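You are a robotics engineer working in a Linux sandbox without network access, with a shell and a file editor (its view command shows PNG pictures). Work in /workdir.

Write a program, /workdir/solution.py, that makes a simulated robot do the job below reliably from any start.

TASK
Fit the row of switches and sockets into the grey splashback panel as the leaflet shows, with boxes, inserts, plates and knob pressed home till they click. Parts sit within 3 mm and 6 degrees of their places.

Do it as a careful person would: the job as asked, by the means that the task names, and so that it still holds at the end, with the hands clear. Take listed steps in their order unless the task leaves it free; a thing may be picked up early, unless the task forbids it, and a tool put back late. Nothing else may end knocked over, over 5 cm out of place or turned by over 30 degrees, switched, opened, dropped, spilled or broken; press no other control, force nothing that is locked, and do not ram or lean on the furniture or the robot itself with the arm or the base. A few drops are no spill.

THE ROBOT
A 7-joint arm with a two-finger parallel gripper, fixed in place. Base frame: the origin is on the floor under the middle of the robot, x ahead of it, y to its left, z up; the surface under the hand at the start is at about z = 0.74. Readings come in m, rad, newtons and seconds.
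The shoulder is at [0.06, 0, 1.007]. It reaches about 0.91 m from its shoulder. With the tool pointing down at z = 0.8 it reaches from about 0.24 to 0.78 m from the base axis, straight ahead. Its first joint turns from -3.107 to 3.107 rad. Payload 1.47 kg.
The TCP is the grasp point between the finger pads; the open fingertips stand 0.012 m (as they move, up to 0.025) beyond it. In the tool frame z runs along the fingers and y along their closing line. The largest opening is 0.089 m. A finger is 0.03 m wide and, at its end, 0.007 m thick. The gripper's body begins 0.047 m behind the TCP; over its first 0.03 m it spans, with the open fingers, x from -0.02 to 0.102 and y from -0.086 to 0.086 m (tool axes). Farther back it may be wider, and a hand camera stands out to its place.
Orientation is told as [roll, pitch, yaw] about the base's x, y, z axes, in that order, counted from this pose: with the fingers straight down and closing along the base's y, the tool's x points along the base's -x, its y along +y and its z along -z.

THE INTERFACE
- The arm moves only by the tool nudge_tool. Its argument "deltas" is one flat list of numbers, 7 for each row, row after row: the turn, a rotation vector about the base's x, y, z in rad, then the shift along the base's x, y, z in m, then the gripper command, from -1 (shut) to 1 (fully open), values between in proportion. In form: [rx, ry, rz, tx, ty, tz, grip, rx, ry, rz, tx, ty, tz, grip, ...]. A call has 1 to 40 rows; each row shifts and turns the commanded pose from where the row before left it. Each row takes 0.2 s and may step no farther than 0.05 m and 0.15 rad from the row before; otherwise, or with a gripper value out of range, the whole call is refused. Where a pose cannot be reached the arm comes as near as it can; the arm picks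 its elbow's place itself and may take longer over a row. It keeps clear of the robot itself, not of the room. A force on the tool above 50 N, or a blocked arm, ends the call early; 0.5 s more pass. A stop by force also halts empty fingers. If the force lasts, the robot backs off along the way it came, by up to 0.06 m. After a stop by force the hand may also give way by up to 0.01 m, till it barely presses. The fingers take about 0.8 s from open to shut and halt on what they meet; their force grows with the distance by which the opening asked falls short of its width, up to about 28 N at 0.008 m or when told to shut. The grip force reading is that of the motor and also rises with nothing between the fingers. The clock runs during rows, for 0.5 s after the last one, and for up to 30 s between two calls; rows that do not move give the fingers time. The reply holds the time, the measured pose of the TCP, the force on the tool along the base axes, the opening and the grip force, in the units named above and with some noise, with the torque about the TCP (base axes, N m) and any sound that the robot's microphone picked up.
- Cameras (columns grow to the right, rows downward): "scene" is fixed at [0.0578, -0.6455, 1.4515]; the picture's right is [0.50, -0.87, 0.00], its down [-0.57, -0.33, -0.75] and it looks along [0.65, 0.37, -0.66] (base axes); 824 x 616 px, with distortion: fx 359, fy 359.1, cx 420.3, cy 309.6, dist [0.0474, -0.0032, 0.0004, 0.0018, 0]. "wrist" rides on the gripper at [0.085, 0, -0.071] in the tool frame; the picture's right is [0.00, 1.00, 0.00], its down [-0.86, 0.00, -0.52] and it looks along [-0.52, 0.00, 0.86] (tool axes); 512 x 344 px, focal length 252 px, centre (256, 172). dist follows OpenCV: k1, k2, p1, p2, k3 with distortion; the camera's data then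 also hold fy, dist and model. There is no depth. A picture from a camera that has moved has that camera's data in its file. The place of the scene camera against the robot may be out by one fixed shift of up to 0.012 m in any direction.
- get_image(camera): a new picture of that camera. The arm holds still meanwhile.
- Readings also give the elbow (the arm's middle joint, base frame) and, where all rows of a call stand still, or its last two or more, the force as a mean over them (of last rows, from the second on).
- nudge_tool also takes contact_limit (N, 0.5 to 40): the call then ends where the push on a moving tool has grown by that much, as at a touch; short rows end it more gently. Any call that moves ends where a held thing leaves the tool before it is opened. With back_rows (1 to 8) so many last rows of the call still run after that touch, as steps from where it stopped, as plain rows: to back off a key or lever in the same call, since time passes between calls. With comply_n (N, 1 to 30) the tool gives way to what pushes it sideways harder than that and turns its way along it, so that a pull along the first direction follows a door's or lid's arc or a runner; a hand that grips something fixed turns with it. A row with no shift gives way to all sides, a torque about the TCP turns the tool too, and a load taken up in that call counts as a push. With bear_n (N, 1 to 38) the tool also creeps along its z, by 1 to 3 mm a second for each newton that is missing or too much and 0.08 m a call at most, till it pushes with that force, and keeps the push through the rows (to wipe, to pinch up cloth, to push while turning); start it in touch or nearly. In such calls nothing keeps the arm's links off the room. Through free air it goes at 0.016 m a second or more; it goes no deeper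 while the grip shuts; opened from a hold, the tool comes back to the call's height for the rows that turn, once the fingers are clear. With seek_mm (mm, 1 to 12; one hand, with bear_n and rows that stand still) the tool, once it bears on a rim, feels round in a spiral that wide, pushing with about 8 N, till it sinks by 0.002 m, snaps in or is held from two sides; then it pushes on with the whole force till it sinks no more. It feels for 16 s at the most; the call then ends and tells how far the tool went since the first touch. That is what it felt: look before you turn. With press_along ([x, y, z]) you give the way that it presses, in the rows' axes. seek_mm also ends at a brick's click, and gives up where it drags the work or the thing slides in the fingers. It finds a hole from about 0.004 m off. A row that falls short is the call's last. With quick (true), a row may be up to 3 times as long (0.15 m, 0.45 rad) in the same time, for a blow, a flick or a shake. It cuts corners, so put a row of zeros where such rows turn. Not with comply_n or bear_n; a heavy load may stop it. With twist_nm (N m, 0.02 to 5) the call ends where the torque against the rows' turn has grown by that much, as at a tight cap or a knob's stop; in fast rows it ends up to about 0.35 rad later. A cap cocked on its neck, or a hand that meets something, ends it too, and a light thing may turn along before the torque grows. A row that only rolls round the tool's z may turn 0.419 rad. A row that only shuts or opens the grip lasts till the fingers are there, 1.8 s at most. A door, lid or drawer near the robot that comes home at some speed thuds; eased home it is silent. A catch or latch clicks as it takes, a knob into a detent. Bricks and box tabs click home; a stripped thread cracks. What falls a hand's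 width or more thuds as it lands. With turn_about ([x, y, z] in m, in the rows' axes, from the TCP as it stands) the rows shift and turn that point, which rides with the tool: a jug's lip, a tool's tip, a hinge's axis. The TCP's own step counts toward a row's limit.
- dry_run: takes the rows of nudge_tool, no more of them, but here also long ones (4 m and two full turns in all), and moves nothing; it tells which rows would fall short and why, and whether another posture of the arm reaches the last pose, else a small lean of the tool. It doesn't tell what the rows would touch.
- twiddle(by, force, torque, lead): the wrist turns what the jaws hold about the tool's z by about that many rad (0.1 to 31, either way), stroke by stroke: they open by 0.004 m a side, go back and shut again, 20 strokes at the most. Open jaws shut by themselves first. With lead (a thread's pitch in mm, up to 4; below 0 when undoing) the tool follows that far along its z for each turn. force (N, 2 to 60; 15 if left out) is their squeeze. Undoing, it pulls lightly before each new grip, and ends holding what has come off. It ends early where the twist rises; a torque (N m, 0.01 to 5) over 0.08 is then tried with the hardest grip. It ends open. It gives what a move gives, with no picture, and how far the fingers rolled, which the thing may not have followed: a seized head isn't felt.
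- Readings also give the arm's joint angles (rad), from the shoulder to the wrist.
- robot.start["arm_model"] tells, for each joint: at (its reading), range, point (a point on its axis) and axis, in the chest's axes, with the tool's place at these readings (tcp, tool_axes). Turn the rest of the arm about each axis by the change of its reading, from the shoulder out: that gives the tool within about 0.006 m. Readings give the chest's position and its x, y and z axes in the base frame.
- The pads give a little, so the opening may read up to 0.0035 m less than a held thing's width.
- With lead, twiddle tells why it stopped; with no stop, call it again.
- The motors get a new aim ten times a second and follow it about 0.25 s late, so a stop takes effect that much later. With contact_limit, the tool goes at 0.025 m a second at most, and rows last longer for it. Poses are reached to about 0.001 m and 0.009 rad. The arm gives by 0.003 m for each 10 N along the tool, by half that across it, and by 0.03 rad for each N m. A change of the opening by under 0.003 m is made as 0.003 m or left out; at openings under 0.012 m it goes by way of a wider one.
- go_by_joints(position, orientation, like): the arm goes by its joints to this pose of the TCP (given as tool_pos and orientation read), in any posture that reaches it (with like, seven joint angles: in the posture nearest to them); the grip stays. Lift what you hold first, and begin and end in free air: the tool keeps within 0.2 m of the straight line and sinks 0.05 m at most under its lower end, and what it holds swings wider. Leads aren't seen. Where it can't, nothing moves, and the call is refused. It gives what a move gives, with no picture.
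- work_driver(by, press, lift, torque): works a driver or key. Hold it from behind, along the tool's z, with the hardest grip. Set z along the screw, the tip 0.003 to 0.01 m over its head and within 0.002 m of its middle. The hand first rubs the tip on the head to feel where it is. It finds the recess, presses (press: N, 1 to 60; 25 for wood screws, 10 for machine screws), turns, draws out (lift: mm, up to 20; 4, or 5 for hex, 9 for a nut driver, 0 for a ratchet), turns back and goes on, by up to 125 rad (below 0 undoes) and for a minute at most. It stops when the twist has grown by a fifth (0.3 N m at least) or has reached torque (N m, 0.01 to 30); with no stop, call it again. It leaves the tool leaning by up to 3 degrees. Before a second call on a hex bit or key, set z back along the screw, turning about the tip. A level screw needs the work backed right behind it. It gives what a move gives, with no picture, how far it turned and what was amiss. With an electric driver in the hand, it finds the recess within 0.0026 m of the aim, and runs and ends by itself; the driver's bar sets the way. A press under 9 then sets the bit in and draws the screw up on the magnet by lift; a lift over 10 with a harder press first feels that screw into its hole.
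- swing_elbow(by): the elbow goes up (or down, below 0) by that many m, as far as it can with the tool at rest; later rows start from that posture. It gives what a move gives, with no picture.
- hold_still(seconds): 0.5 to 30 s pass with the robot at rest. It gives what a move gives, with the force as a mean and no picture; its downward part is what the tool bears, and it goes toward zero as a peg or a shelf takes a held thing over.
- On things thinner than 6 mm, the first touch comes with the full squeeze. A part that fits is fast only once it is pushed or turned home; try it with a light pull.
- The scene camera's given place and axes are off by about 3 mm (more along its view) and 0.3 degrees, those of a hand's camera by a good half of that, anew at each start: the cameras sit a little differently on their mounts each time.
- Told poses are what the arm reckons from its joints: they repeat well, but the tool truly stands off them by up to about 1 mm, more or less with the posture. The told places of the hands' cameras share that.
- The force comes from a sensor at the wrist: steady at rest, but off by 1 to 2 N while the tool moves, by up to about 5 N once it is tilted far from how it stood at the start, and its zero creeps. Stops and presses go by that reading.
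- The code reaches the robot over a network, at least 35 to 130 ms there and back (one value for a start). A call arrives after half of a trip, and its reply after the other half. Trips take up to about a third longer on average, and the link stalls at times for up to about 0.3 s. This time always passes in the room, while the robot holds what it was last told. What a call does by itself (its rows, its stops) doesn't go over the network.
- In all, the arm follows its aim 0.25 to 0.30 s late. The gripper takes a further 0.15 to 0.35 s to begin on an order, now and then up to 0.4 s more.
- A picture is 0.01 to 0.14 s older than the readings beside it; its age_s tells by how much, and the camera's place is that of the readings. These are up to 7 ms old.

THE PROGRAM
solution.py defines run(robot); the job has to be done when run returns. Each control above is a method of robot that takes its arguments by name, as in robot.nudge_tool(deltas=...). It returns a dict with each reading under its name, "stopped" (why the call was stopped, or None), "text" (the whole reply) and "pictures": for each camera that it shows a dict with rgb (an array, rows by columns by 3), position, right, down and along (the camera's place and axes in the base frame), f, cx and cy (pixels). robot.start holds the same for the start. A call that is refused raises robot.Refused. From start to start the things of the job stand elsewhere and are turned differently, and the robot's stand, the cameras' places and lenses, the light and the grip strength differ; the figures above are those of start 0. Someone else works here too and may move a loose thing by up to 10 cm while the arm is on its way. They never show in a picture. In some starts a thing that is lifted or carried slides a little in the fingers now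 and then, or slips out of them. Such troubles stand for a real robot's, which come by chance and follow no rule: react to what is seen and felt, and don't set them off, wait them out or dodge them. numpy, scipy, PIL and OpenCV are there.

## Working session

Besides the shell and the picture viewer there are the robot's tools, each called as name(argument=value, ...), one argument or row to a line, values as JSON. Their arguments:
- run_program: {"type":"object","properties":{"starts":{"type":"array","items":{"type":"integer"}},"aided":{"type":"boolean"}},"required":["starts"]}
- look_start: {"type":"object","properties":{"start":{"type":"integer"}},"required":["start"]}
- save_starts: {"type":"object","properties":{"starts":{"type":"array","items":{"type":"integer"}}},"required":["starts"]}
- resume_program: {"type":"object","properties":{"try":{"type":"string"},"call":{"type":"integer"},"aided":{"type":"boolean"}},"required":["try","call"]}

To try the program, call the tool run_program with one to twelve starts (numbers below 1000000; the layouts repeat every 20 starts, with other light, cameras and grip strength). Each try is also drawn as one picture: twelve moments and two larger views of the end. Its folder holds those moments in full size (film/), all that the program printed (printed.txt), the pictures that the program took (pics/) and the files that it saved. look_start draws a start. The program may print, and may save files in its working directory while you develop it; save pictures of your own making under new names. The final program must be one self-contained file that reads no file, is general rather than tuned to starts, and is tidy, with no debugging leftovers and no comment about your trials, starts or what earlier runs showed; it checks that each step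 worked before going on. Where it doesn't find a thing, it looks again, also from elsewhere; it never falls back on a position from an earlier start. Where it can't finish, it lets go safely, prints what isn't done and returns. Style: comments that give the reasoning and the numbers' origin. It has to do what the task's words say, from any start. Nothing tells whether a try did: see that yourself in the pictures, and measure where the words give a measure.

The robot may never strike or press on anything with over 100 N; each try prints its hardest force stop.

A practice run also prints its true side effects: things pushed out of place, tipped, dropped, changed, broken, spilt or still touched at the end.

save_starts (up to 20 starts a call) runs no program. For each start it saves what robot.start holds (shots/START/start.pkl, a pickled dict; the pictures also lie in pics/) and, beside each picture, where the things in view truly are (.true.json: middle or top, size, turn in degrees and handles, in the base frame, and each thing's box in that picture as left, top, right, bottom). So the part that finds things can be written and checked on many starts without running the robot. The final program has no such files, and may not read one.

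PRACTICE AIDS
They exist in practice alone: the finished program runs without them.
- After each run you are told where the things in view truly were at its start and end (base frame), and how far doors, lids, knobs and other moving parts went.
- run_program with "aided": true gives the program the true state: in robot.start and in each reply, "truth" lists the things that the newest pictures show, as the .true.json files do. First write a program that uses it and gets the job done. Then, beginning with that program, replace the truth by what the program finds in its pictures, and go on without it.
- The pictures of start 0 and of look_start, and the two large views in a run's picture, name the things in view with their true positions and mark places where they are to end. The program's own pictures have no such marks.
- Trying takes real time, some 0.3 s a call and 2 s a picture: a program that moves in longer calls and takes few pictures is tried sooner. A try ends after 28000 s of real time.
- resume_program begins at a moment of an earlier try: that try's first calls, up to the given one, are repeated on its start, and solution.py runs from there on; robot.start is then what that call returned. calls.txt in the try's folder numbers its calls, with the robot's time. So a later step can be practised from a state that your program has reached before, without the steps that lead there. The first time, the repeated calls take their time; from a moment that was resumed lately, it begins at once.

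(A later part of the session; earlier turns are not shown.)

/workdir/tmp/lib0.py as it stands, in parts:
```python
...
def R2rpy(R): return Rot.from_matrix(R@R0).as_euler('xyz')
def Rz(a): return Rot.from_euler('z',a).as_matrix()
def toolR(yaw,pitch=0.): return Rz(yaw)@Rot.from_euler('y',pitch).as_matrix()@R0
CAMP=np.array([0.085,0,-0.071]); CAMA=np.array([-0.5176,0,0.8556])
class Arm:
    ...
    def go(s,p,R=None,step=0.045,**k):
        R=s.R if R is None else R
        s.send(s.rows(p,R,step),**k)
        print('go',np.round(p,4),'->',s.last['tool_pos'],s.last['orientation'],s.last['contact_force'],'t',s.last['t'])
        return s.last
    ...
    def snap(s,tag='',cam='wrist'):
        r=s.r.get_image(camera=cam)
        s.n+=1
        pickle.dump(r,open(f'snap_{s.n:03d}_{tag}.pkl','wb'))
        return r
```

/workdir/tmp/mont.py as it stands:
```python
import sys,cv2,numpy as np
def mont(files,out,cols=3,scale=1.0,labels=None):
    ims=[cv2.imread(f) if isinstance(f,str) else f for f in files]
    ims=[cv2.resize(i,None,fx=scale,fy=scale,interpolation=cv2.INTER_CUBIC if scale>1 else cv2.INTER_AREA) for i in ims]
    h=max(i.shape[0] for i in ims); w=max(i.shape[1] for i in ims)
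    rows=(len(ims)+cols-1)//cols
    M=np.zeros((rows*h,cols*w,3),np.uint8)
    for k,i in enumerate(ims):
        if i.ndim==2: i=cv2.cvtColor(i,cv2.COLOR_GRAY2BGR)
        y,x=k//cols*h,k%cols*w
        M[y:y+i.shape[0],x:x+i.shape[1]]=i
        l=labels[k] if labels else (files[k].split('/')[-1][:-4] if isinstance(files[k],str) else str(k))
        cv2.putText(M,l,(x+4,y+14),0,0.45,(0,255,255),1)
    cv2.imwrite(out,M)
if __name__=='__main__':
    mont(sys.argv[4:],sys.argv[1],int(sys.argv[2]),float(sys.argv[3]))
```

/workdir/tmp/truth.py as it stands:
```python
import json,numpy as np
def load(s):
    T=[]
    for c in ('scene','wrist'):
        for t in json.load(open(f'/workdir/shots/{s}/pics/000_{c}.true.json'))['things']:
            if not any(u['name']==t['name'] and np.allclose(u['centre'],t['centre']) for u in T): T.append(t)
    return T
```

View /workdir/tmp/a.png

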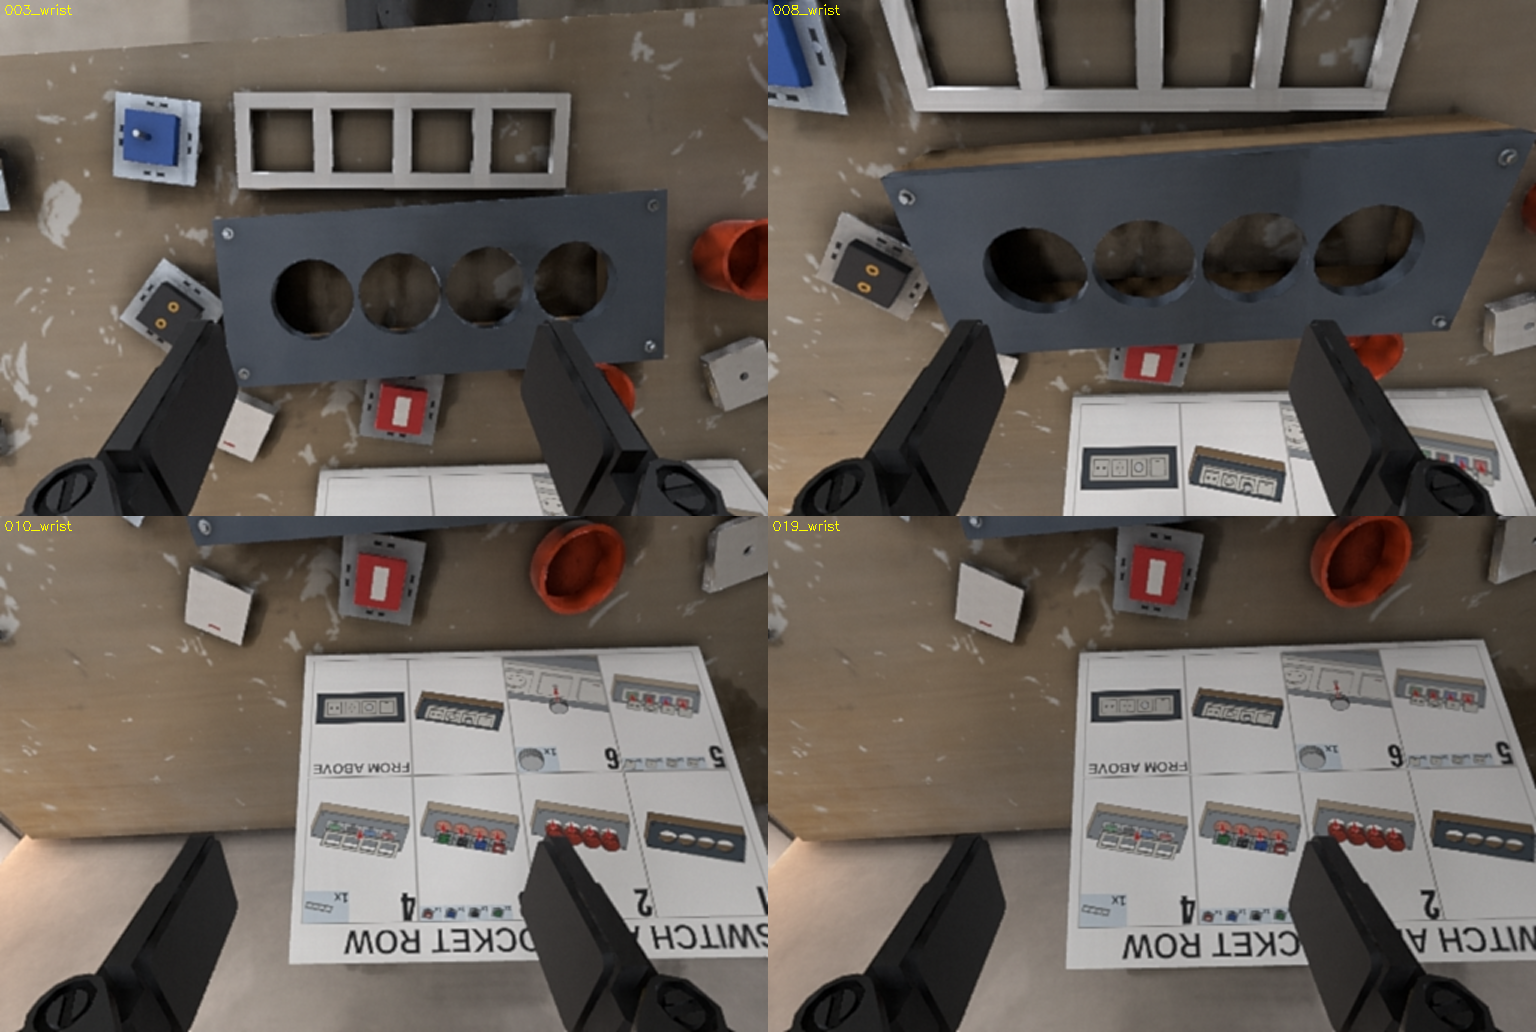

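```bash
cd /workdir; cat > tmp/kin.py <<'E'
class Kin:
    def __init__(s,start):
        m=start['arm_model']
        s.at=np.array(m['at']); s.lo,s.hi=np.array(m['range']).T
        s.pt=np.array(m['point']); s.ax=np.array(m['axis']); s.ax/=np.linalg.norm(s.ax,axis=1)[:,None]
        s.tcp=np.array(m['tcp']); s.Rt=np.array(m['tool_axes']).T
        s.base=np.array(start['chest position'])
        s.K=[np.array([[0,-a[2],a[1]],[a[2],0,-a[0]],[-a[1],a[0],0]]) for a in s.ax]
    def fk(s,q):
        R=np.eye(3); t=np.zeros(3); P=[];A=[]
        for i in range(7):
            P.append(R@s.pt[i]+t); A.append(R@s.ax[i])
            d=q[i]-s.at[i]; K=s.K[i]
            Ri=np.eye(3)+np.sin(d)*K+(1-np.cos(d))*K@K
            t=t+R@(s.pt[i]-Ri@s.pt[i]); R=R@Ri
        return R@s.tcp+t+s.base,R@s.Rt,np.array(P)+s.base,np.array(A)
    def ik(s,p,R,q0,it=60):
        q=np.array(q0,float)
        for k in range(it):
            pp,RR,P,A=s.fk(q)
            e=np.r_[p-pp,0.3*Rot.from_matrix(R@RR.T).as_rotvec()]
            if np.linalg.norm(e)<2e-4: break
            J=np.vstack([np.cross(A,pp-P).T,0.3*A.T])
            dq=J.T@np.linalg.solve(J@J.T+1e-3*np.eye(6),e)
            q=np.clip(q+dq*min(1,0.4/np.abs(dq).max()),s.lo+.03,s.hi-.03)
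        return q,np.linalg.norm(e)
E
python3 - <<'E'
import pickle
exec(open('/workdir/tmp/lib0.py').read()); exec(open('/workdir/tmp/kin.py').read())
st=pickle.load(open('/workdir/shots/1/start.pkl','rb'))
k=Kin(st)
p,R,P,A=k.fk(np.zeros(7)); print(np.round(p,4),np.round(R,3),np.round(P,4),np.round(A,3),sep='\n')
print(k.fk([1.712, -0.894, -0.958, 2.101, -0.695, 1.641, -2.929])[:2])
for s in range(20):
    st=pickle.load(open(f'/workdir/shots/{s}/start.pkl','rb')); print(s,st['joint angles'],st['elbow'])
for z in (0.75,0.8,0.85,0.9,1.0):
  out=[]
  for tilt in (0,0.1,0.2,0.3,0.4,0.5,0.6,0.7,0.8,1.0):
    q=np.array([0,0.5,0,1.9,0,1.3,0]); best=0
    for r in np.arange(0.5,1.0,0.005):
        q,e=k.ik(np.array([0.06+r,0,z]),toolR(0,-tilt),q if best else np.array([0,0.5,0,1.9,0,1.3,3.0]))
        if e<1e-3: best=r
    out.append(round(float(best),3))
  print(z,out)
E
```

```text
[-4.1100e-02 -1.0000e-04  1.8893e+00]
[[-1.  0. -0.]
 [-0. -1. -0.]
 [-0. -0.  1.]]
[[ 6.0000e-02 -1.0000e-04  1.0070e+00]
 [ 6.0000e-02 -1.0000e-04  1.0070e+00]
 [ 6.0000e-02 -1.0000e-04  1.3000e+00]
 [ 1.1250e-01 -1.0000e-04  1.3001e+00]
 [ 3.5000e-02 -2.0000e-04  1.6426e+00]
 [ 3.5000e-02 -2.0000e-04  1.6426e+00]
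 [-4.1000e-02 -1.0000e-04  1.7395e+00]]
[[ 0.  0.  1.]
 [ 0.  1.  0.]
 [-0.  0.  1.]
 [-0.  1.  0.]
 [-0. -0.  1.]
 [-0.  1.  0.]
 [-0. -0.  1.]]
(array([0.42036103, 0.09902054, 1.05073246]), array([[-7.56098210e-01, -6.54464496e-01,  1.08003384e-03],
       [-6.54462852e-01,  7.56094175e-01, -7.14677221e-04],
       [-3.50140676e-04, -1.24552252e-03, -1.00000366e+00]]))
0 [-0.625, -0.131, 0.038, 1.922, 0.005, 1.351, 2.552] [0.073, -0.006, 1.3039]
1 [1.318, -0.93, -0.97, 2.231, -0.726, 1.56, -2.536] [0.0471, -0.2211, 1.206]
2 [1.461, -0.756, -0.895, 2.094, -0.565, 1.576, -2.423] [0.0809, -0.1801, 1.243]
3 [0.726, -0.293, -0.003, 1.946, 0.0, 1.485, -2.419] [0.0341, -0.023, 1.3031]
4 [0.93, 0.017, 0.03, 1.745, 0.0, 1.379, -2.182] [0.0929, 0.047, 1.299]
5 [0.733, -0.286, -0.033, 2.0, -0.01, 1.429, -2.438] [0.037, -0.0229, 1.303]
6 [1.358, -0.288, -0.747, 1.913, -0.197, 1.445, -2.485] [0.085, -0.053, 1.299]
7 [1.395, 0.021, 0.024, 1.88, -0.002, 1.241, -1.723] [0.0689, 0.0581, 1.299]
8 [1.215, -0.56, -0.578, 2.047, -0.297, 1.578, -2.436] [0.046, -0.1209, 1.2792]
9 [1.358, -0.829, -0.785, 2.222, -0.546, 1.576, -2.381] [0.056, -0.194, 1.232]
10 [-0.745, -0.265, 0.419, 2.18, 0.117, 1.203, 2.754] [0.052, 0.0361, 1.3021]
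11 [0.747, -0.201, 0.038, 1.887, 0.007, 1.452, -2.358] [0.0539, -0.0032, 1.3051]
12 [1.62, -0.106, 0.012, 2.04, 0.002, 1.206, -1.511] [0.0578, 0.0208, 1.3039]
13 [-1.965, -0.806, 1.354, 1.88, 0.785, 1.508, 2.375] [0.186, 0.169, 1.2181]
14 [0.487, 0.014, 0.065, 1.679, -0.002, 1.449, -2.592] [0.108, 0.0293, 1.2991]
15 [1.203, -0.869, -0.775, 2.082, -0.572, 1.733, -2.604] [0.0229, -0.199, 1.225]
16 [1.485, -0.735, -0.892, 2.079, -0.55, 1.576, -2.403] [0.0859, -0.1748, 1.2459]
17 [0.759, 0.037, 0.028, 1.798, 0.0, 1.307, -2.354] [0.1049, 0.045, 1.298]
18 [1.429, -0.799, -0.869, 2.119, -0.579, 1.602, -2.423] [0.073, -0.1898, 1.236]
19 [1.581, -0.592, -1.037, 2.115, -0.511, 1.379, -2.41] [0.1069, -0.1409, 1.2649]
0.75 [0.72, 0.74, 0.765, 0.785, 0.805, 0.825, 0.84, 0.85, 0.86, 0.87]
0.8 [0.715, 0.74, 0.765, 0.79, 0.81, 0.83, 0.845, 0.86, 0.87, 0.88]
0.85 [0.71, 0.735, 0.76, 0.785, 0.81, 0.83, 0.845, 0.86, 0.875, 0.89]
0.9 [0.705, 0.73, 0.755, 0.78, 0.8, 0.825, 0.845, 0.86, 0.875, 0.895]
1.0 [0.0, 0.0, 0.0, 0.0, 0.78, 0.805, 0.83, 0.85, 0.865, 0.89]
```

```bash
cd /workdir; python3 -c "
import sys; sys.path.insert(0,'tmp')
from truth import *
for s in (4,13,14):
    for t in load(s):
        if t['name']=='leaflet' or s==13: print(s,t)
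"
cat >> tmp/lib0.py <<'E'
    def jgo(s,p,R):
        if not hasattr(s,'k'): s.k=Kin(s.r.start)
        az=np.arctan2(p[1],p[0]-0.06)
        best=None
        for q7 in (-2,0,2):
            q,e=s.k.ik(np.array(p),R,[az,0.3,0,1.7,0,1.2,q7])
            if e<1e-3 and (best is None or abs(q[2])+abs(q[4])<best[0]): best=(abs(q[2])+abs(q[4]),q)
        if best is None: print('unreachable',p); return False
        try:
            s.last=s.r.go_by_joints(position=[float(x) for x in p],orientation=[float(x) for x in R2rpy(R)],like=[float(x) for x in best[1]])
        except s.r.Refused as e:
            print('refused',e); return False
        print('jgo',np.round(p,4),'->',s.last['tool_pos'],s.last['orientation'],s.last['joint angles'],np.round(best[1],2),'t',s.last['t'],s.last['stopped'])
        return True
    def jlook(s,target,yaw,pitch,dist,tag=''):
        R=toolR(yaw,pitch)
        p=np.array(target)-R@CAMA*dist-R@CAMP
        if s.jgo(p,R): return s.snap(tag)
E
cat tmp/lib0.py tmp/kin.py > solution.py; cat >> solution.py <<'E'
def run(robot):
    a=Arm(robot)
    a.go(a.p+[-0.05,0,0.05])
    L=np.array([0.81,-0.09,0.873])
    yaw=np.radians(-5); u=np.array([np.cos(yaw),np.sin(yaw),0]); v=np.array([-u[1],u[0],0])
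    up=u*np.cos(0.8)+np.array([0,0,np.sin(0.8)])
    a.jlook(L,yaw+np.pi,1.25,0.36,'leaf')
    for i,j in ((0.075,0.14),(0.075,0.05),(0.075,-0.05),(0.075,-0.14),(-0.08,-0.14),(-0.08,-0.05),(-0.08,0.05),(-0.08,0.14)):
        a.jlook(L+i*up+j*v,yaw+np.pi,1.15,0.18,'leaf')
    a.go(a.p+[-0.1,0,0.05])
    a.jlook([0.52,-0.21,0.76],yaw+np.pi,0.544,0.2,'under')
    a.jlook([0.52,-0.21,0.76],yaw+np.pi,0.2,0.2,'under')
    a.jlook([0.52,-0.21,0.76],yaw+np.pi/2,0.544,0.2,'under')
E
```

```text
4 {'name': 'leaflet', 'centre': [0.545, 0.644, 0.873], 'size': [0.42, 0.193, 0.265], 'yaw': -47.0, 'tilt': 0, 'foot_top_z': [0.74, 1.005], 'box': [209, 271, 446, 581]}
13 {'name': 'cover frame', 'centre': [0.383, -0.13, 0.746], 'size': [0.295, 0.082, 0.012], 'yaw': -97.0, 'tilt': 0, 'foot_top_z': [0.74, 0.752], 'box': [364, 214, 440, 328]}
13 {'name': 'flush box', 'centre': [0.632, -0.026, 0.758], 'size': [0.07, 0.07, 0.037], 'yaw': -3.0, 'tilt': 0, 'foot_top_z': [0.74, 0.777], 'box': [450, 177, 478, 207]}
13 {'name': 'flush box', 'centre': [0.364, 0.11, 0.758], 'size': [0.07, 0.07, 0.037], 'yaw': -17.0, 'tilt': 0, 'foot_top_z': [0.74, 0.777], 'box': [333, 181, 362, 212]}
13 {'name': 'flush box', 'centre': [0.507, 0.099, 0.758], 'size': [0.07, 0.07, 0.037], 'yaw': -102.0, 'tilt': 0, 'foot_top_z': [0.74, 0.777], 'box': [385, 163, 412, 193]}
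13 {'name': 'flush box', 'centre': [0.498, 0.195, 0.758], 'size': [0.07, 0.07, 0.037], 'yaw': 4.0, 'tilt': 0, 'foot_top_z': [0.74, 0.777], 'box': [365, 141, 391, 170]}
13 {'name': 'red light switch insert', 'centre': [0.474, -0.429, 0.758], 'size': [0.07, 0.07, 0.036], 'yaw': -3.0, 'tilt': 0, 'foot_top_z': [0.74, 0.776], 'box': [482, 330, 528, 374]}
13 {'name': 'blue dimmer insert', 'centre': [0.622, -0.433, 0.766], 'size': [0.07, 0.07, 0.052], 'yaw': 14.0, 'tilt': 0, 'foot_top_z': [0.74, 0.792], 'box': [539, 299, 584, 341]}
13 {'name': 'black socket insert', 'centre': [0.364, -0.49, 0.758], 'size': [0.07, 0.07, 0.036], 'yaw': -94.0, 'tilt': 0, 'foot_top_z': [0.74, 0.776], 'box': [454, 380, 502, 429]}
13 {'name': 'green aerial insert', 'centre': [0.362, -0.668, 0.758], 'size': [0.07, 0.07, 0.036], 'yaw': -25.0, 'tilt': 0, 'foot_top_z': [0.74, 0.776], 'box': [510, 471, 558, 520]}
13 {'name': 'rocker plate', 'centre': [0.458, -0.621, 0.748], 'size': [0.055, 0.055, 0.016], 'yaw': -84.0, 'tilt': 0, 'foot_top_z': [0.74, 0.755], 'box': [533, 420, 577, 463]}
13 {'name': 'dimmer plate', 'centre': [0.627, -0.202, 0.746], 'size': [0.055, 0.055, 0.012], 'yaw': -6.0, 'tilt': 0, 'foot_top_z': [0.74, 0.752], 'box': [489, 232, 515, 257]}
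13 {'name': 'socket plate', 'centre': [0.52, -0.212, 0.748], 'size': [0.055, 0.055, 0.016], 'yaw': 108.0, 'tilt': 0, 'foot_top_z': [0.74, 0.755], 'box': [455, 252, 481, 281]}
13 {'name': 'aerial plate', 'centre': [0.443, 0.315, 0.748], 'size': [0.055, 0.055, 0.016], 'yaw': -38.0, 'tilt': 0, 'foot_top_z': [0.74, 0.755], 'box': [330, 128, 354, 149]}
13 {'name': 'dimmer knob', 'centre': [0.671, -0.531, 0.747], 'size': [0.032, 0.032, 0.015], 'yaw': -117.0, 'tilt': 0, 'foot_top_z': [0.74, 0.755], 'box': [596, 341, 615, 357]}
13 {'name': 'leaflet', 'centre': [0.815, -0.093, 0.873], 'size': [0.42, 0.193, 0.265], 'yaw': -93.0, 'tilt': 0, 'foot_top_z': [0.74, 1.005], 'box': [465, 11, 685, 262]}
14 {'name': 'leaflet', 'centre': [0.607, 0.585, 0.873], 'size': [0.42, 0.193, 0.265], 'yaw': -36.0, 'tilt': 0, 'foot_top_z': [0.74, 1.005], 'box': [-15, 249, 256, 522]}
```

```bash
cd /workdir; cat tmp/lib0.py tmp/kin.py > solution.py; cat >> solution.py <<'E'
def run(robot):
    a=Arm(robot)
    a.go(a.p+[-0.05,0,0.05])
    yaw=np.radians(-3); u=np.array([np.cos(yaw),np.sin(yaw),0]); v=np.array([-u[1],u[0],0])
    L=np.array([0.815,-0.093,0.873])-0.022*u
    up=u*np.cos(1.05)+np.array([0,0,np.sin(1.05)])
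    def lk(t,pitch,dist):
        for roll in (0.0,0.2,-0.2,0.4,-0.4):
            R=toolR(yaw,-pitch)@Rz(roll)
            p=np.array(t)-R@CAMA*dist-R@CAMP
            if a.jgo(p,R): return a.snap('leaf')
    lk(L,0.45,0.32)
    for i,j in ((0.06,0.14),(0.06,0.05),(0.06,-0.05),(0.06,-0.14)):
        lk(L+i*up+j*v,0.45,0.17)
    for i,j in ((-0.06,-0.15),(-0.06,-0.05),(-0.06,0.05),(-0.06,0.14)):
        lk(L+i*up+j*v,0.15,0.17)
    a.go(a.p+[-0.1,0,0.08])
    a.jlook([0.52,-0.21,0.76],yaw+np.pi,0.544,0.2,'under')
    a.jlook([0.52,-0.21,0.76],yaw+np.pi,0.2,0.2,'under')
    a.jlook([0.52,-0.21,0.76],yaw+np.pi/2,0.544,0.2,'under')
E
```

```text
(no output)
```

run_program(
  starts=[13],
)

```text
start 13: the program ran to its end; ended at 45 s after 26 calls; force stops 0; side effects: none; picture: runs/004_start13/film.png
truly, at the start (base frame, m): cover frame middle [0.383, -0.13, 0.746], turned -97.0 degrees; flush box middle [0.632, -0.026, 0.758], turned -3.0 degrees; flush box middle [0.364, 0.11, 0.758], turned -17.0 degrees; flush box middle [0.507, 0.099, 0.758], turned -102.0 degrees; flush box middle [0.498, 0.195, 0.758], turned 4.0 degrees; red light switch insert middle [0.474, -0.429, 0.758], turned -3.0 degrees; blue dimmer insert middle [0.622, -0.433, 0.766], turned 14.0 degrees; black socket insert middle [0.364, -0.49, 0.758], turned -94.0 degrees; green aerial insert middle [0.362, -0.668, 0.758], turned -25.0 degrees; rocker plate middle [0.458, -0.621, 0.748], turned -84.0 degrees; dimmer plate middle [0.627, -0.202, 0.746], turned -6.0 degrees; socket plate middle [0.52, -0.212, 0.748], turned 108.0 degrees; aerial plate middle [0.443, 0.315, 0.748], turned -38.0 degrees; dimmer knob middle [0.671, -0.531, 0.747], turned -117.0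 degrees; leaflet middle [0.815, -0.093, 0.873], turned -93.0 degrees
truly, at the end (base frame, m): cover frame middle [0.383, -0.13, 0.746], turned -97.0 degrees; flush box middle [0.364, 0.11, 0.758], turned -17.0 degrees; flush box middle [0.507, 0.099, 0.758], turned -102.0 degrees; flush box middle [0.498, 0.195, 0.758], turned 4.0 degrees; red light switch insert middle [0.474, -0.429, 0.758], turned -3.0 degrees; blue dimmer insert middle [0.622, -0.433, 0.766], turned 14.0 degrees; black socket insert middle [0.364, -0.49, 0.758], turned -94.0 degrees; green aerial insert middle [0.362, -0.668, 0.758], turned -25.0 degrees; rocker plate middle [0.458, -0.621, 0.748], turned -84.0 degrees; dimmer plate middle [0.627, -0.202, 0.746], turned -6.0 degrees; socket plate middle [0.52, -0.212, 0.748], turned 108.0 degrees; aerial plate middle [0.443, 0.315, 0.748], turned -38.0 degrees; dimmer knob middle [0.671, -0.531, 0.747], turned -117.0 degrees; leaflet middle [0.818, -0.091, 0.873], turned -94.0 degrees
go [ 0.4777 -0.0835  1.0542] -> [0.477, -0.0836, 1.0539] [0.0, -0.004, 0.002] [-0.1, 0.9, 0.4] t 1.0
jgo [ 0.6324 -0.0834  1.0205] -> [0.6326, -0.0833, 1.0197] [0.002, -0.451, -0.054] [-0.244, 0.037, 0.091, 2.011, 0.072, 0.646, 2.993] [-0.1   0.04 -0.06  2.01  0.08  0.65  2.99] t 3.8 None
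jgo [0.7951 0.0482 0.9908] -> [0.7949, 0.0481, 0.99] [0.005, -0.448, -0.056] [-0.045, 0.625, 0.178, 1.274, -0.216, 0.813, -2.897] [-0.02  0.62  0.14  1.27 -0.19  0.81 -2.91] t 11.2 None
jgo [ 0.7904 -0.0416  0.9908] -> [0.7905, -0.0415, 0.9906] [-0.002, -0.449, -0.047] [0.159, 0.613, -0.307, 1.311, 0.248, 0.799, 3.0] [ 0.13  0.61 -0.26  1.31  0.21  0.79  3.02] t 18.8 None
jgo [ 0.7852 -0.1415  0.9908] -> [0.786, -0.1405, 0.9911] [-0.002, -0.448, -0.052] [-0.099, 0.637, -0.157, 1.25, 0.216, 0.826, 2.878] [-0.12  0.63 -0.14  1.26  0.2   0.82  2.88] t 20.7 None
jgo [ 0.7805 -0.2314  0.9908] -> [0.7812, -0.2306, 0.9902] [0.0, -0.448, -0.052] [-0.253, 0.733, -0.147, 1.086, 0.281, 0.911, 2.728] [-0.28  0.73 -0.11  1.09  0.25  0.9   2.74] t 21.9 None
jgo [ 0.7413 -0.2393  0.8941] -> [0.7414, -0.239, 0.8932] [0.002, -0.148, -0.051] [-0.283, 0.899, -0.133, 0.96, 0.164, 1.148, 2.777] [-0.29  0.9  -0.11  0.96  0.14  1.14  2.79] t 23.0 None
jgo [ 0.7465 -0.1395  0.8941] -> [0.7474, -0.1382, 0.8944] [-0.002, -0.15, -0.049] [-0.112, 0.778, -0.15, 1.169, 0.147, 1.054, 2.916] [-0.12  0.78 -0.13  1.17  0.14  1.05  2.92] t 24.3 None
jgo [ 0.7518 -0.0396  0.8941] -> [0.7519, -0.0401, 0.8938] [0.0, -0.15, -0.05] [0.129, 0.756, -0.288, 1.232, 0.23, 1.033, 3.019] [ 0.12  0.75 -0.28  1.23  0.22  1.03  3.02] t 26.4 None
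jgo [0.7565 0.0503 0.8941] -> [0.7567, 0.0504, 0.8942] [0.0, -0.147, -0.049] [-0.033, 0.771, 0.176, 1.185, -0.162, 1.051, -2.937] [-0.01  0.76  0.14  1.19 -0.14  1.04 -2.95] t 33.9 None
go [0.6567 0.0504 0.9742] -> [0.6569, 0.051, 0.9727] [0.0, -0.147, -0.049] [0.2, 0.6, -0.5] t 36.0
jgo [ 0.4841 -0.2081  0.8553] -> [0.4842, -0.208, 0.8552] [0.003, 0.546, 3.093] [-0.391, 0.023, -0.016, 2.517, 1.14, 0.197, -1.44] [-0.41  0.02  0.    2.52  1.12  0.2  -1.42] t 39.4 None
jgo [ 0.5183 -0.2099  0.8618] -> [0.5193, -0.2093, 0.8617] [0.0, 0.201, 3.093] [-0.473, 0.15, 0.026, 2.246, 0.138, 0.565, -0.508] [-0.5   0.15  0.05  2.25  0.13  0.57 -0.5 ] t 41.4 None
jgo [ 0.5219 -0.1741  0.8553] -> [0.5224, -0.1744, 0.8557] [0.0, 0.543, 1.518] [-0.138, 0.22, -0.038, 2.175, -0.754, 0.833, 1.993] [-0.16  0.22 -0.01  2.18 -0.76  0.83  2.  ] t 45.1 None
```

```bash
cd /workdir; python3 - <<'E'
import glob,cv2,sys
sys.path.insert(0,'tmp')
from mont import mont
f=sorted(glob.glob('runs/004_start13/pics/*wrist.png'))[1:]
ims=[cv2.rotate(cv2.imread(x),cv2.ROTATE_180) for x in f]
mont([ims[i] for i in (0,2,3,4,5,7)],'tmp/a.png',2,1.7)
mont([ims[i] for i in (8,9,10,11)],'tmp/b.png',2,1.5)
E
```

```text
(no output)
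```

View /workdir/tmp/a.png

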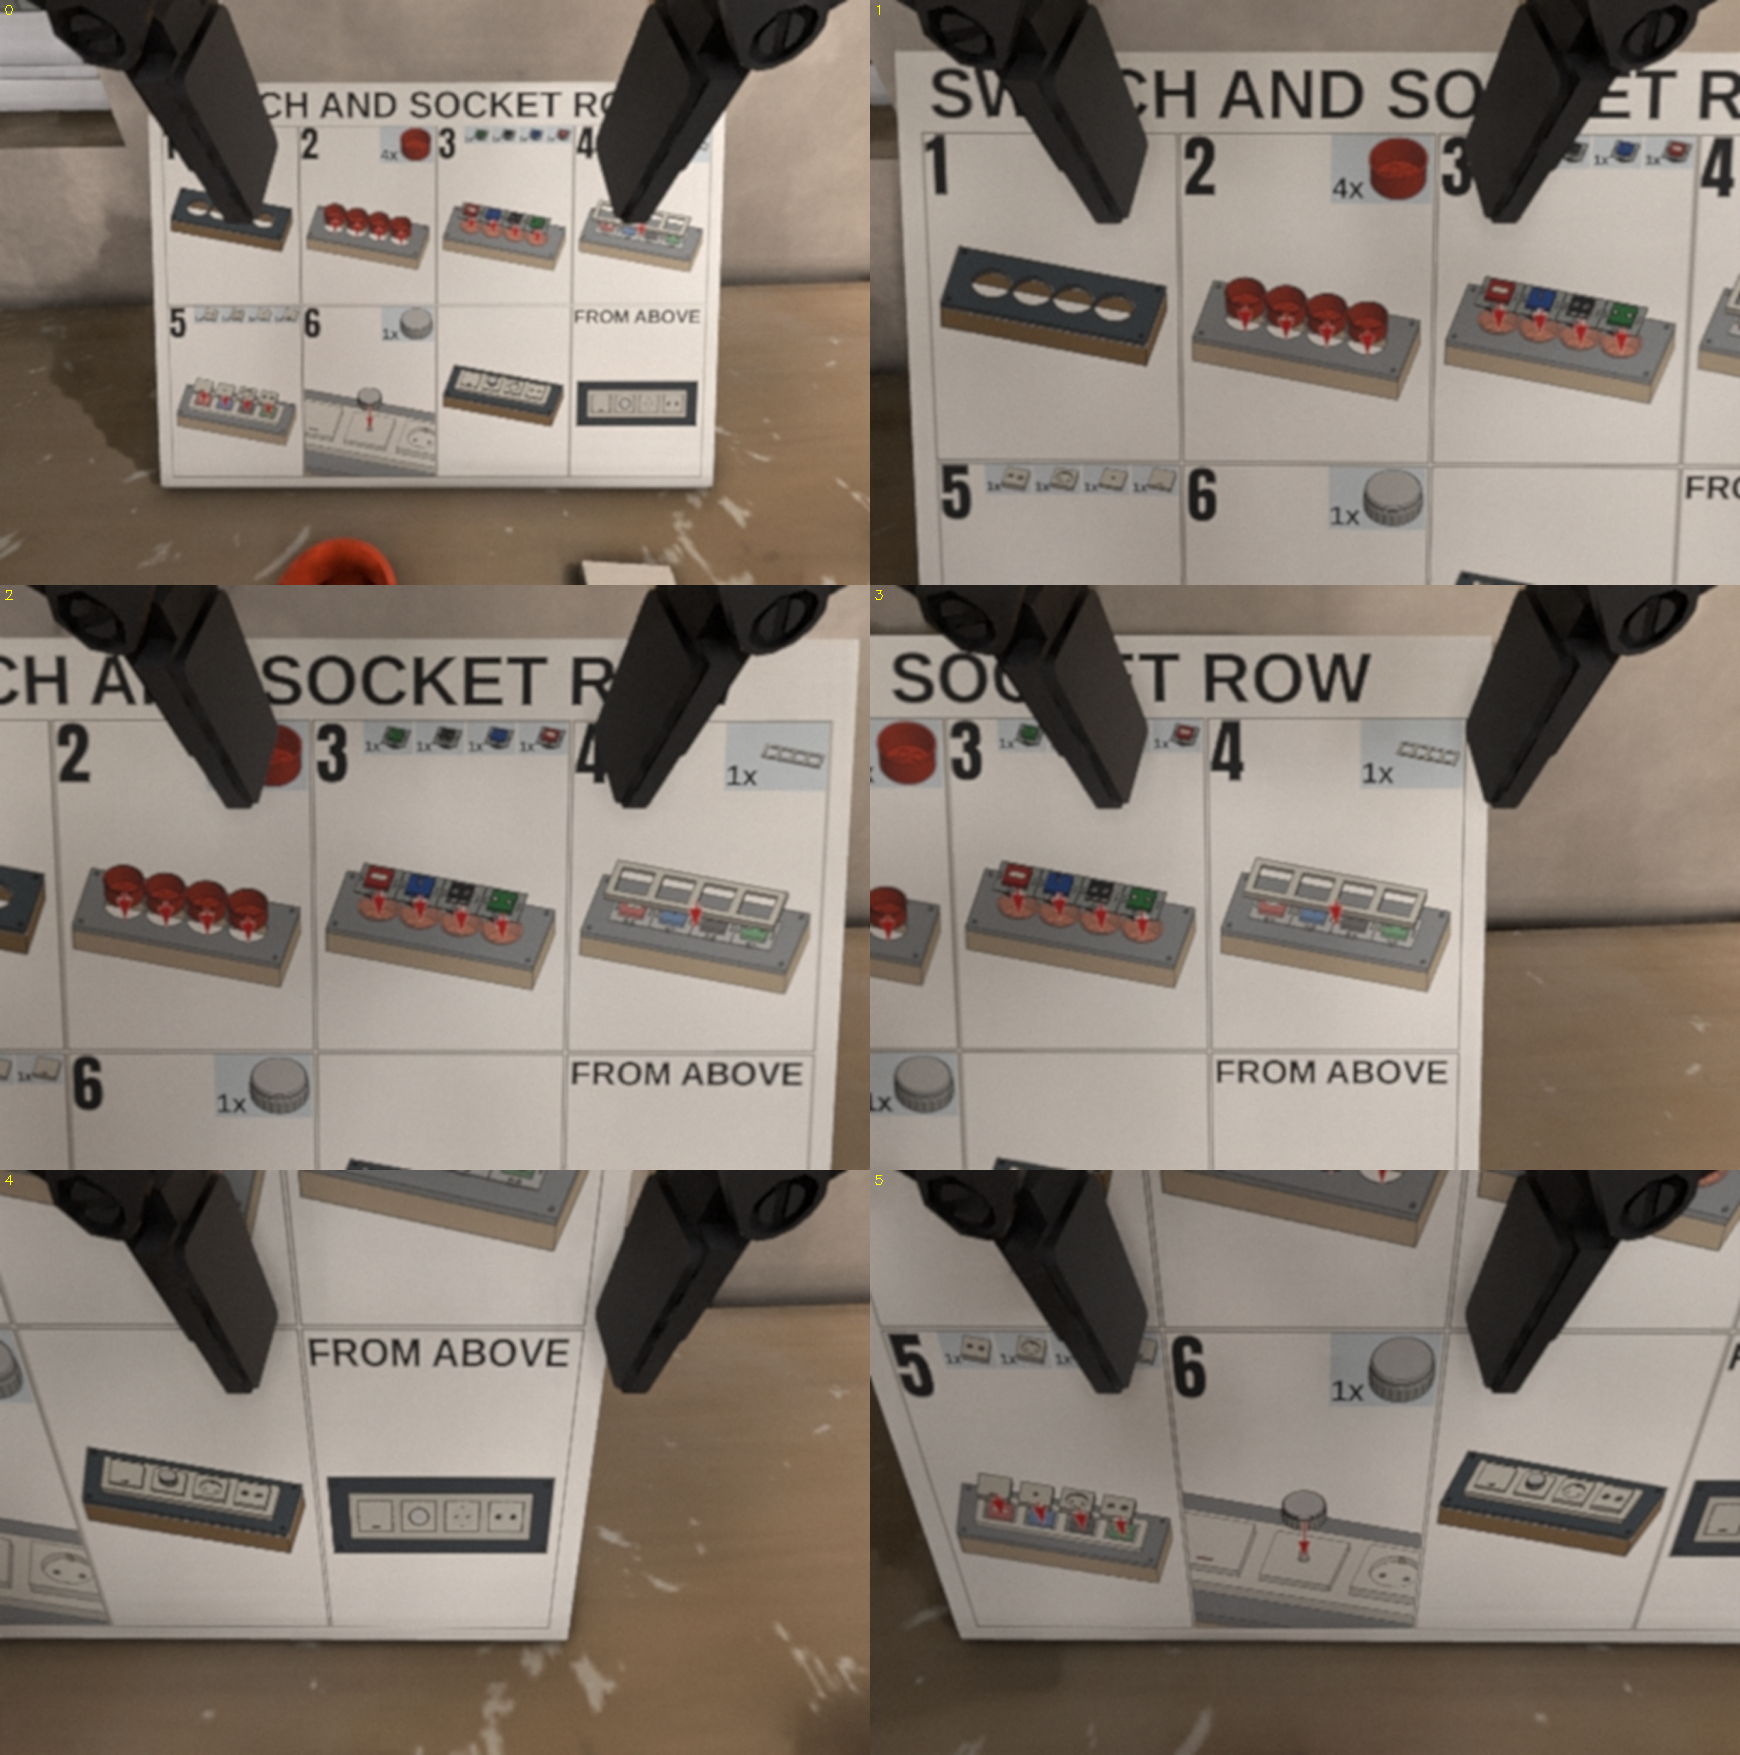

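View /workdir/tmp/b.png

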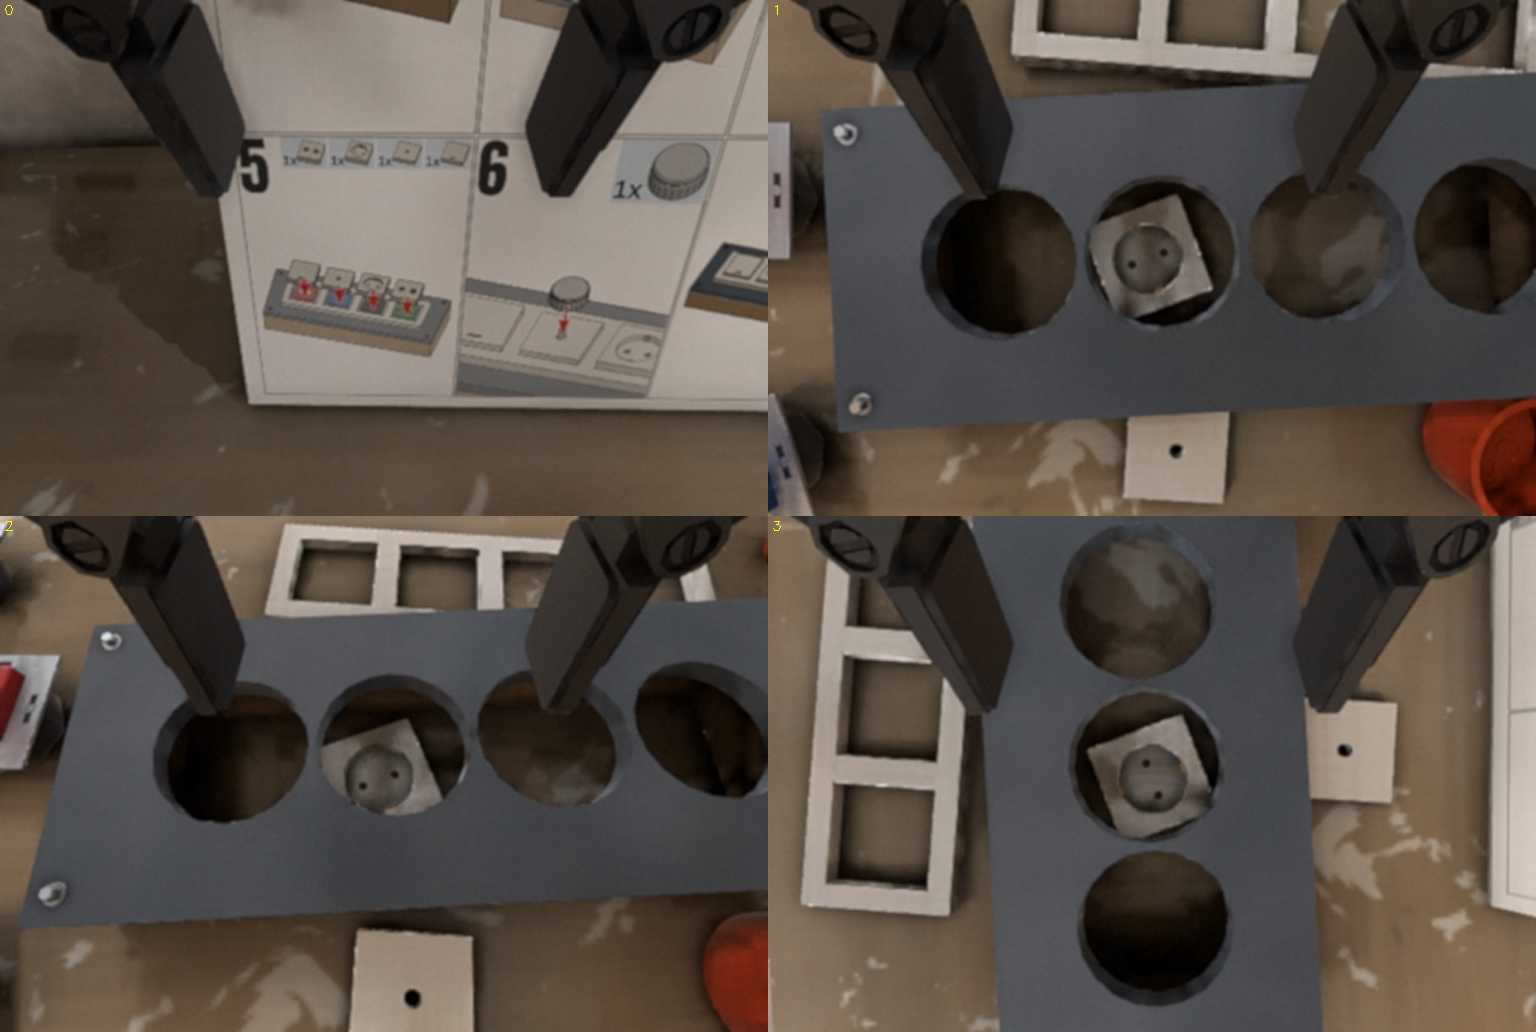

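```bash
cd /workdir; cat tmp/lib0.py tmp/kin.py > solution.py; cat >> solution.py <<'E'
def run(robot):
    a=Arm(robot)
    T=robot.start['truth']
    def get(n,k=0): return [t for t in T if n in t['name']][k]
    for n in ('red','blue','black','green','socket plate','rocker','knob','dimmer plate','aerial plate','box'):
        t=get(n); c=np.array(t['centre']); c[2]=t['foot_top_z'][1]
        az=np.arctan2(c[1],c[0]-.06)
        if n=='dimmer plate': a.go(a.p+[0,0,0.15]); a.jgo(np.array([0.5,0.25,1.0]),a.R)
        a.jlook(c,az+np.pi,0.544,0.16,n.replace(' ','')+'_top')
    a.go(a.p+[0,0,0.1])
    t=get('box'); c=np.array(t['centre'])
    a.jlook(c,0.3,-0.6,0.17,'box_side')
    a.go(a.p+[0,0,0.15])
    for n,y in (('blue',0.0),('green',0.0),('rocker',0.6),('knob',0.6)):
        t=get(n); c=np.array(t['centre'])
        R=toolR(y,-0.6); p=c-R@CAMA*0.18-R@CAMP
        a.jgo(p+[0,0,0.12],R)
        a.go(p,R); a.snap(n+'_side'); a.go(p+[0,0,0.12],R)
    c=np.array([0.57,0.04,0.78])
    R=toolR(0.3,-0.55); p=c-R@CAMA*0.25-R@CAMP
    a.jgo(p+[0,0,0.12],R); a.go(p,R); a.snap('panel_side')
E
```

```text
(no output)
```

run_program(
  starts=[16],
  aided=true,
)

```text
start 16: the program ran to its end; ended at 59 s after 45 calls; force stops 0; side effects: none; picture: runs/005_start16/film.png
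truly, at the start (base frame, m): cover frame middle [0.454, 0.041, 0.746], turned -90.0 degrees; flush box middle [0.424, 0.292, 0.758], turned 142.0 degrees; flush box middle [0.426, 0.444, 0.758], turned 173.0 degrees; flush box middle [0.701, -0.085, 0.758], turned -21.0 degrees; flush box middle [0.523, 0.43, 0.758], turned 12.0 degrees; red light switch insert middle [0.556, -0.262, 0.758], turned 91.0 degrees; blue dimmer insert middle [0.414, -0.235, 0.766], turned 75.0 degrees; black socket insert middle [0.531, -0.385, 0.758], turned -94.0 degrees; green aerial insert middle [0.43, -0.351, 0.758], turned 14.0 degrees; rocker plate middle [0.642, -0.447, 0.748], turned 28.0 degrees; dimmer plate middle [0.593, 0.287, 0.746], turned 171.0 degrees; socket plate middle [0.662, -0.327, 0.748], turned -14.0 degrees; aerial plate middle [0.705, 0.281, 0.748], turned 169.0 degrees; dimmer knob middle [0.548, -0.482, 0.747], turned 139.0 degrees
truly, at the end (base frame, m): cover frame middle [0.454, 0.041, 0.746], turned -90.0 degrees; flush box middle [0.424, 0.292, 0.758], turned 142.0 degrees; flush box middle [0.701, -0.085, 0.758], turned -21.0 degrees; flush box middle [0.523, 0.43, 0.758], turned 12.0 degrees; red light switch insert middle [0.556, -0.262, 0.758], turned 91.0 degrees; blue dimmer insert middle [0.414, -0.235, 0.766], turned 75.0 degrees; black socket insert middle [0.531, -0.385, 0.758], turned -94.0 degrees; green aerial insert middle [0.43, -0.351, 0.758], turned 14.0 degrees; rocker plate middle [0.642, -0.447, 0.748], turned 28.0 degrees; dimmer plate middle [0.519, 0.225, 0.746], turned 170.0 degrees; socket plate middle [0.662, -0.327, 0.748], turned -14.0 degrees; aerial plate middle [0.705, 0.281, 0.748], turned 169.0 degrees; dimmer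 knob middle [0.548, -0.482, 0.747], turned 139.0 degrees; leaflet middle [0.899, -0.029, 0.873], turned -95.0 degrees
.41  0.62  0.    1.9   0.    0.08 -0.  ] t 22.5 None
jgo [0.3959 0.2695 0.8323] -> [0.396, 0.2693, 0.8323] [0.002, 0.546, -2.461] [0.672, -0.009, 0.003, 2.81, -0.002, -0.206, -0.003] [ 0.68 -0.01 -0.    2.81  0.   -0.2  -0.  ] t 24.4 None
go [0.396  0.2693 0.9323] -> [0.3959, 0.269, 0.9328] [0.002, 0.546, -2.463] [-0.1, 0.1, 0.4] t 25.7
jgo [0.3815 0.2788 0.8178] -> [0.3825, 0.2786, 0.8171] [0.002, -0.602, 0.3] [0.541, 0.028, 0.113, 2.585, -1.787, 0.204, -1.056] [ 0.65  0.02  0.01  2.59 -1.77  0.2  -1.07] t 28.4 None
go [0.3825 0.2786 0.9671] -> [0.3818, 0.2786, 0.9675] [0.003, -0.601, 0.298] [-0.5, -0.8, -0.1] t 29.8
jgo [ 0.3604 -0.235   0.9499] -> [0.3611, -0.2351, 0.95] [0.002, -0.602, 0.0] [-0.792, -0.527, -0.028, 2.737, 0.744, 0.635, 1.775] [-0.81 -0.53 -0.01  2.74  0.75  0.64  1.77] t 35.1 None
go [ 0.3604 -0.235   0.8299] -> [0.3597, -0.2351, 0.829] [-0.002, -0.597, -0.002] [-0.4, -0.3, 0.1] t 36.4
go [ 0.3604 -0.235   0.9499] -> [0.3606, -0.2346, 0.9511] [0.0, -0.6, 0.003] [-0.2, -0.5, 0.8] t 37.7
jgo [ 0.3764 -0.351   0.9419] -> [0.377, -0.3506, 0.9415] [0.0, -0.6, 0.003] [-0.927, -0.129, -0.066, 2.391, 0.812, 0.7, 1.555] [-0.96 -0.13 -0.03  2.39  0.82  0.7   1.56] t 39.7 None
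go [ 0.3764 -0.351   0.8219] -> [0.3757, -0.3505, 0.8227] [0.004, -0.602, -0.005] [-0.2, -0.4, 0.0] t 40.9
go [ 0.3764 -0.351   0.9419] -> [0.3771, -0.3525, 0.9415] [0.0, -0.6, 0.001] [-0.5, -0.3, 0.0] t 42.9
jgo [ 0.5978 -0.4773  0.9319] -> [0.5976, -0.4769, 0.9328] [0.0, -0.597, 0.599] [-0.956, 0.97, 0.119, 0.801, 0.511, 1.353, 1.543] [-0.97  0.97  0.14  0.8   0.49  1.35  1.55] t 46.3 None
go [ 0.5978 -0.4773  0.8119] -> [0.5981, -0.4783, 0.8123] [-0.004, -0.602, 0.604] [-0.5, -0.4, 0.3] t 48.2
go [ 0.5978 -0.4773  0.9319] -> [0.5973, -0.4767, 0.9298] [0.002, -0.602, 0.598] [-0.5, -0.2, 0.3] t 50.3
jgo [ 0.5038 -0.5123  0.9309] -> [0.5038, -0.5118, 0.9312] [0.002, -0.602, 0.598] [-1.138, 0.827, 0.159, 1.042, 0.497, 1.347, 1.384] [-1.13  0.83  0.15  1.04  0.51  1.35  1.38] t 52.1 None
go [ 0.5038 -0.5123  0.8109] -> [0.5033, -0.5129, 0.8115] [-0.002, -0.597, 0.604] [-0.6, -0.2, 0.3] t 54.1
go [ 0.5038 -0.5123  0.9309] -> [0.5042, -0.5122, 0.9302] [0.005, -0.597, 0.595] [0.0, 0.0, -0.7] t 55.3
jgo [0.4625 0.0067 0.9986] -> [0.4619, 0.0069, 0.9987] [-0.003, -0.552, 0.306] [-0.061, -0.597, 0.024, 2.686, 0.36, 0.553, 2.541] [-0.06 -0.59  0.02  2.68  0.36  0.55  2.55] t 57.9 None
go [0.4625 0.0067 0.8786] -> [0.464, 0.0065, 0.8788] [0.0, -0.546, 0.297] [-0.3, 0.0, -0.2] t 59.1
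```

```bash
cd /workdir; python3 - <<'E'
import glob,cv2,sys,pickle
sys.path.insert(0,'tmp')
from mont import mont
f=sorted(glob.glob('runs/005_start16/snap*.pkl'))
ims=[];L=[]
for x in f:
    r=pickle.load(open(x,'rb')); im=r['pictures']['wrist']['rgb'][::-1,::-1,::-1]
    ims.append(im[72:272,156:356].copy() if 'panel' not in x else cv2.resize(im,(200,134))); L.append(x.split('/')[-1][5:-4])
mont(ims,'tmp/a.png',4,2.1,L)
E
```

```text
(no output)
```

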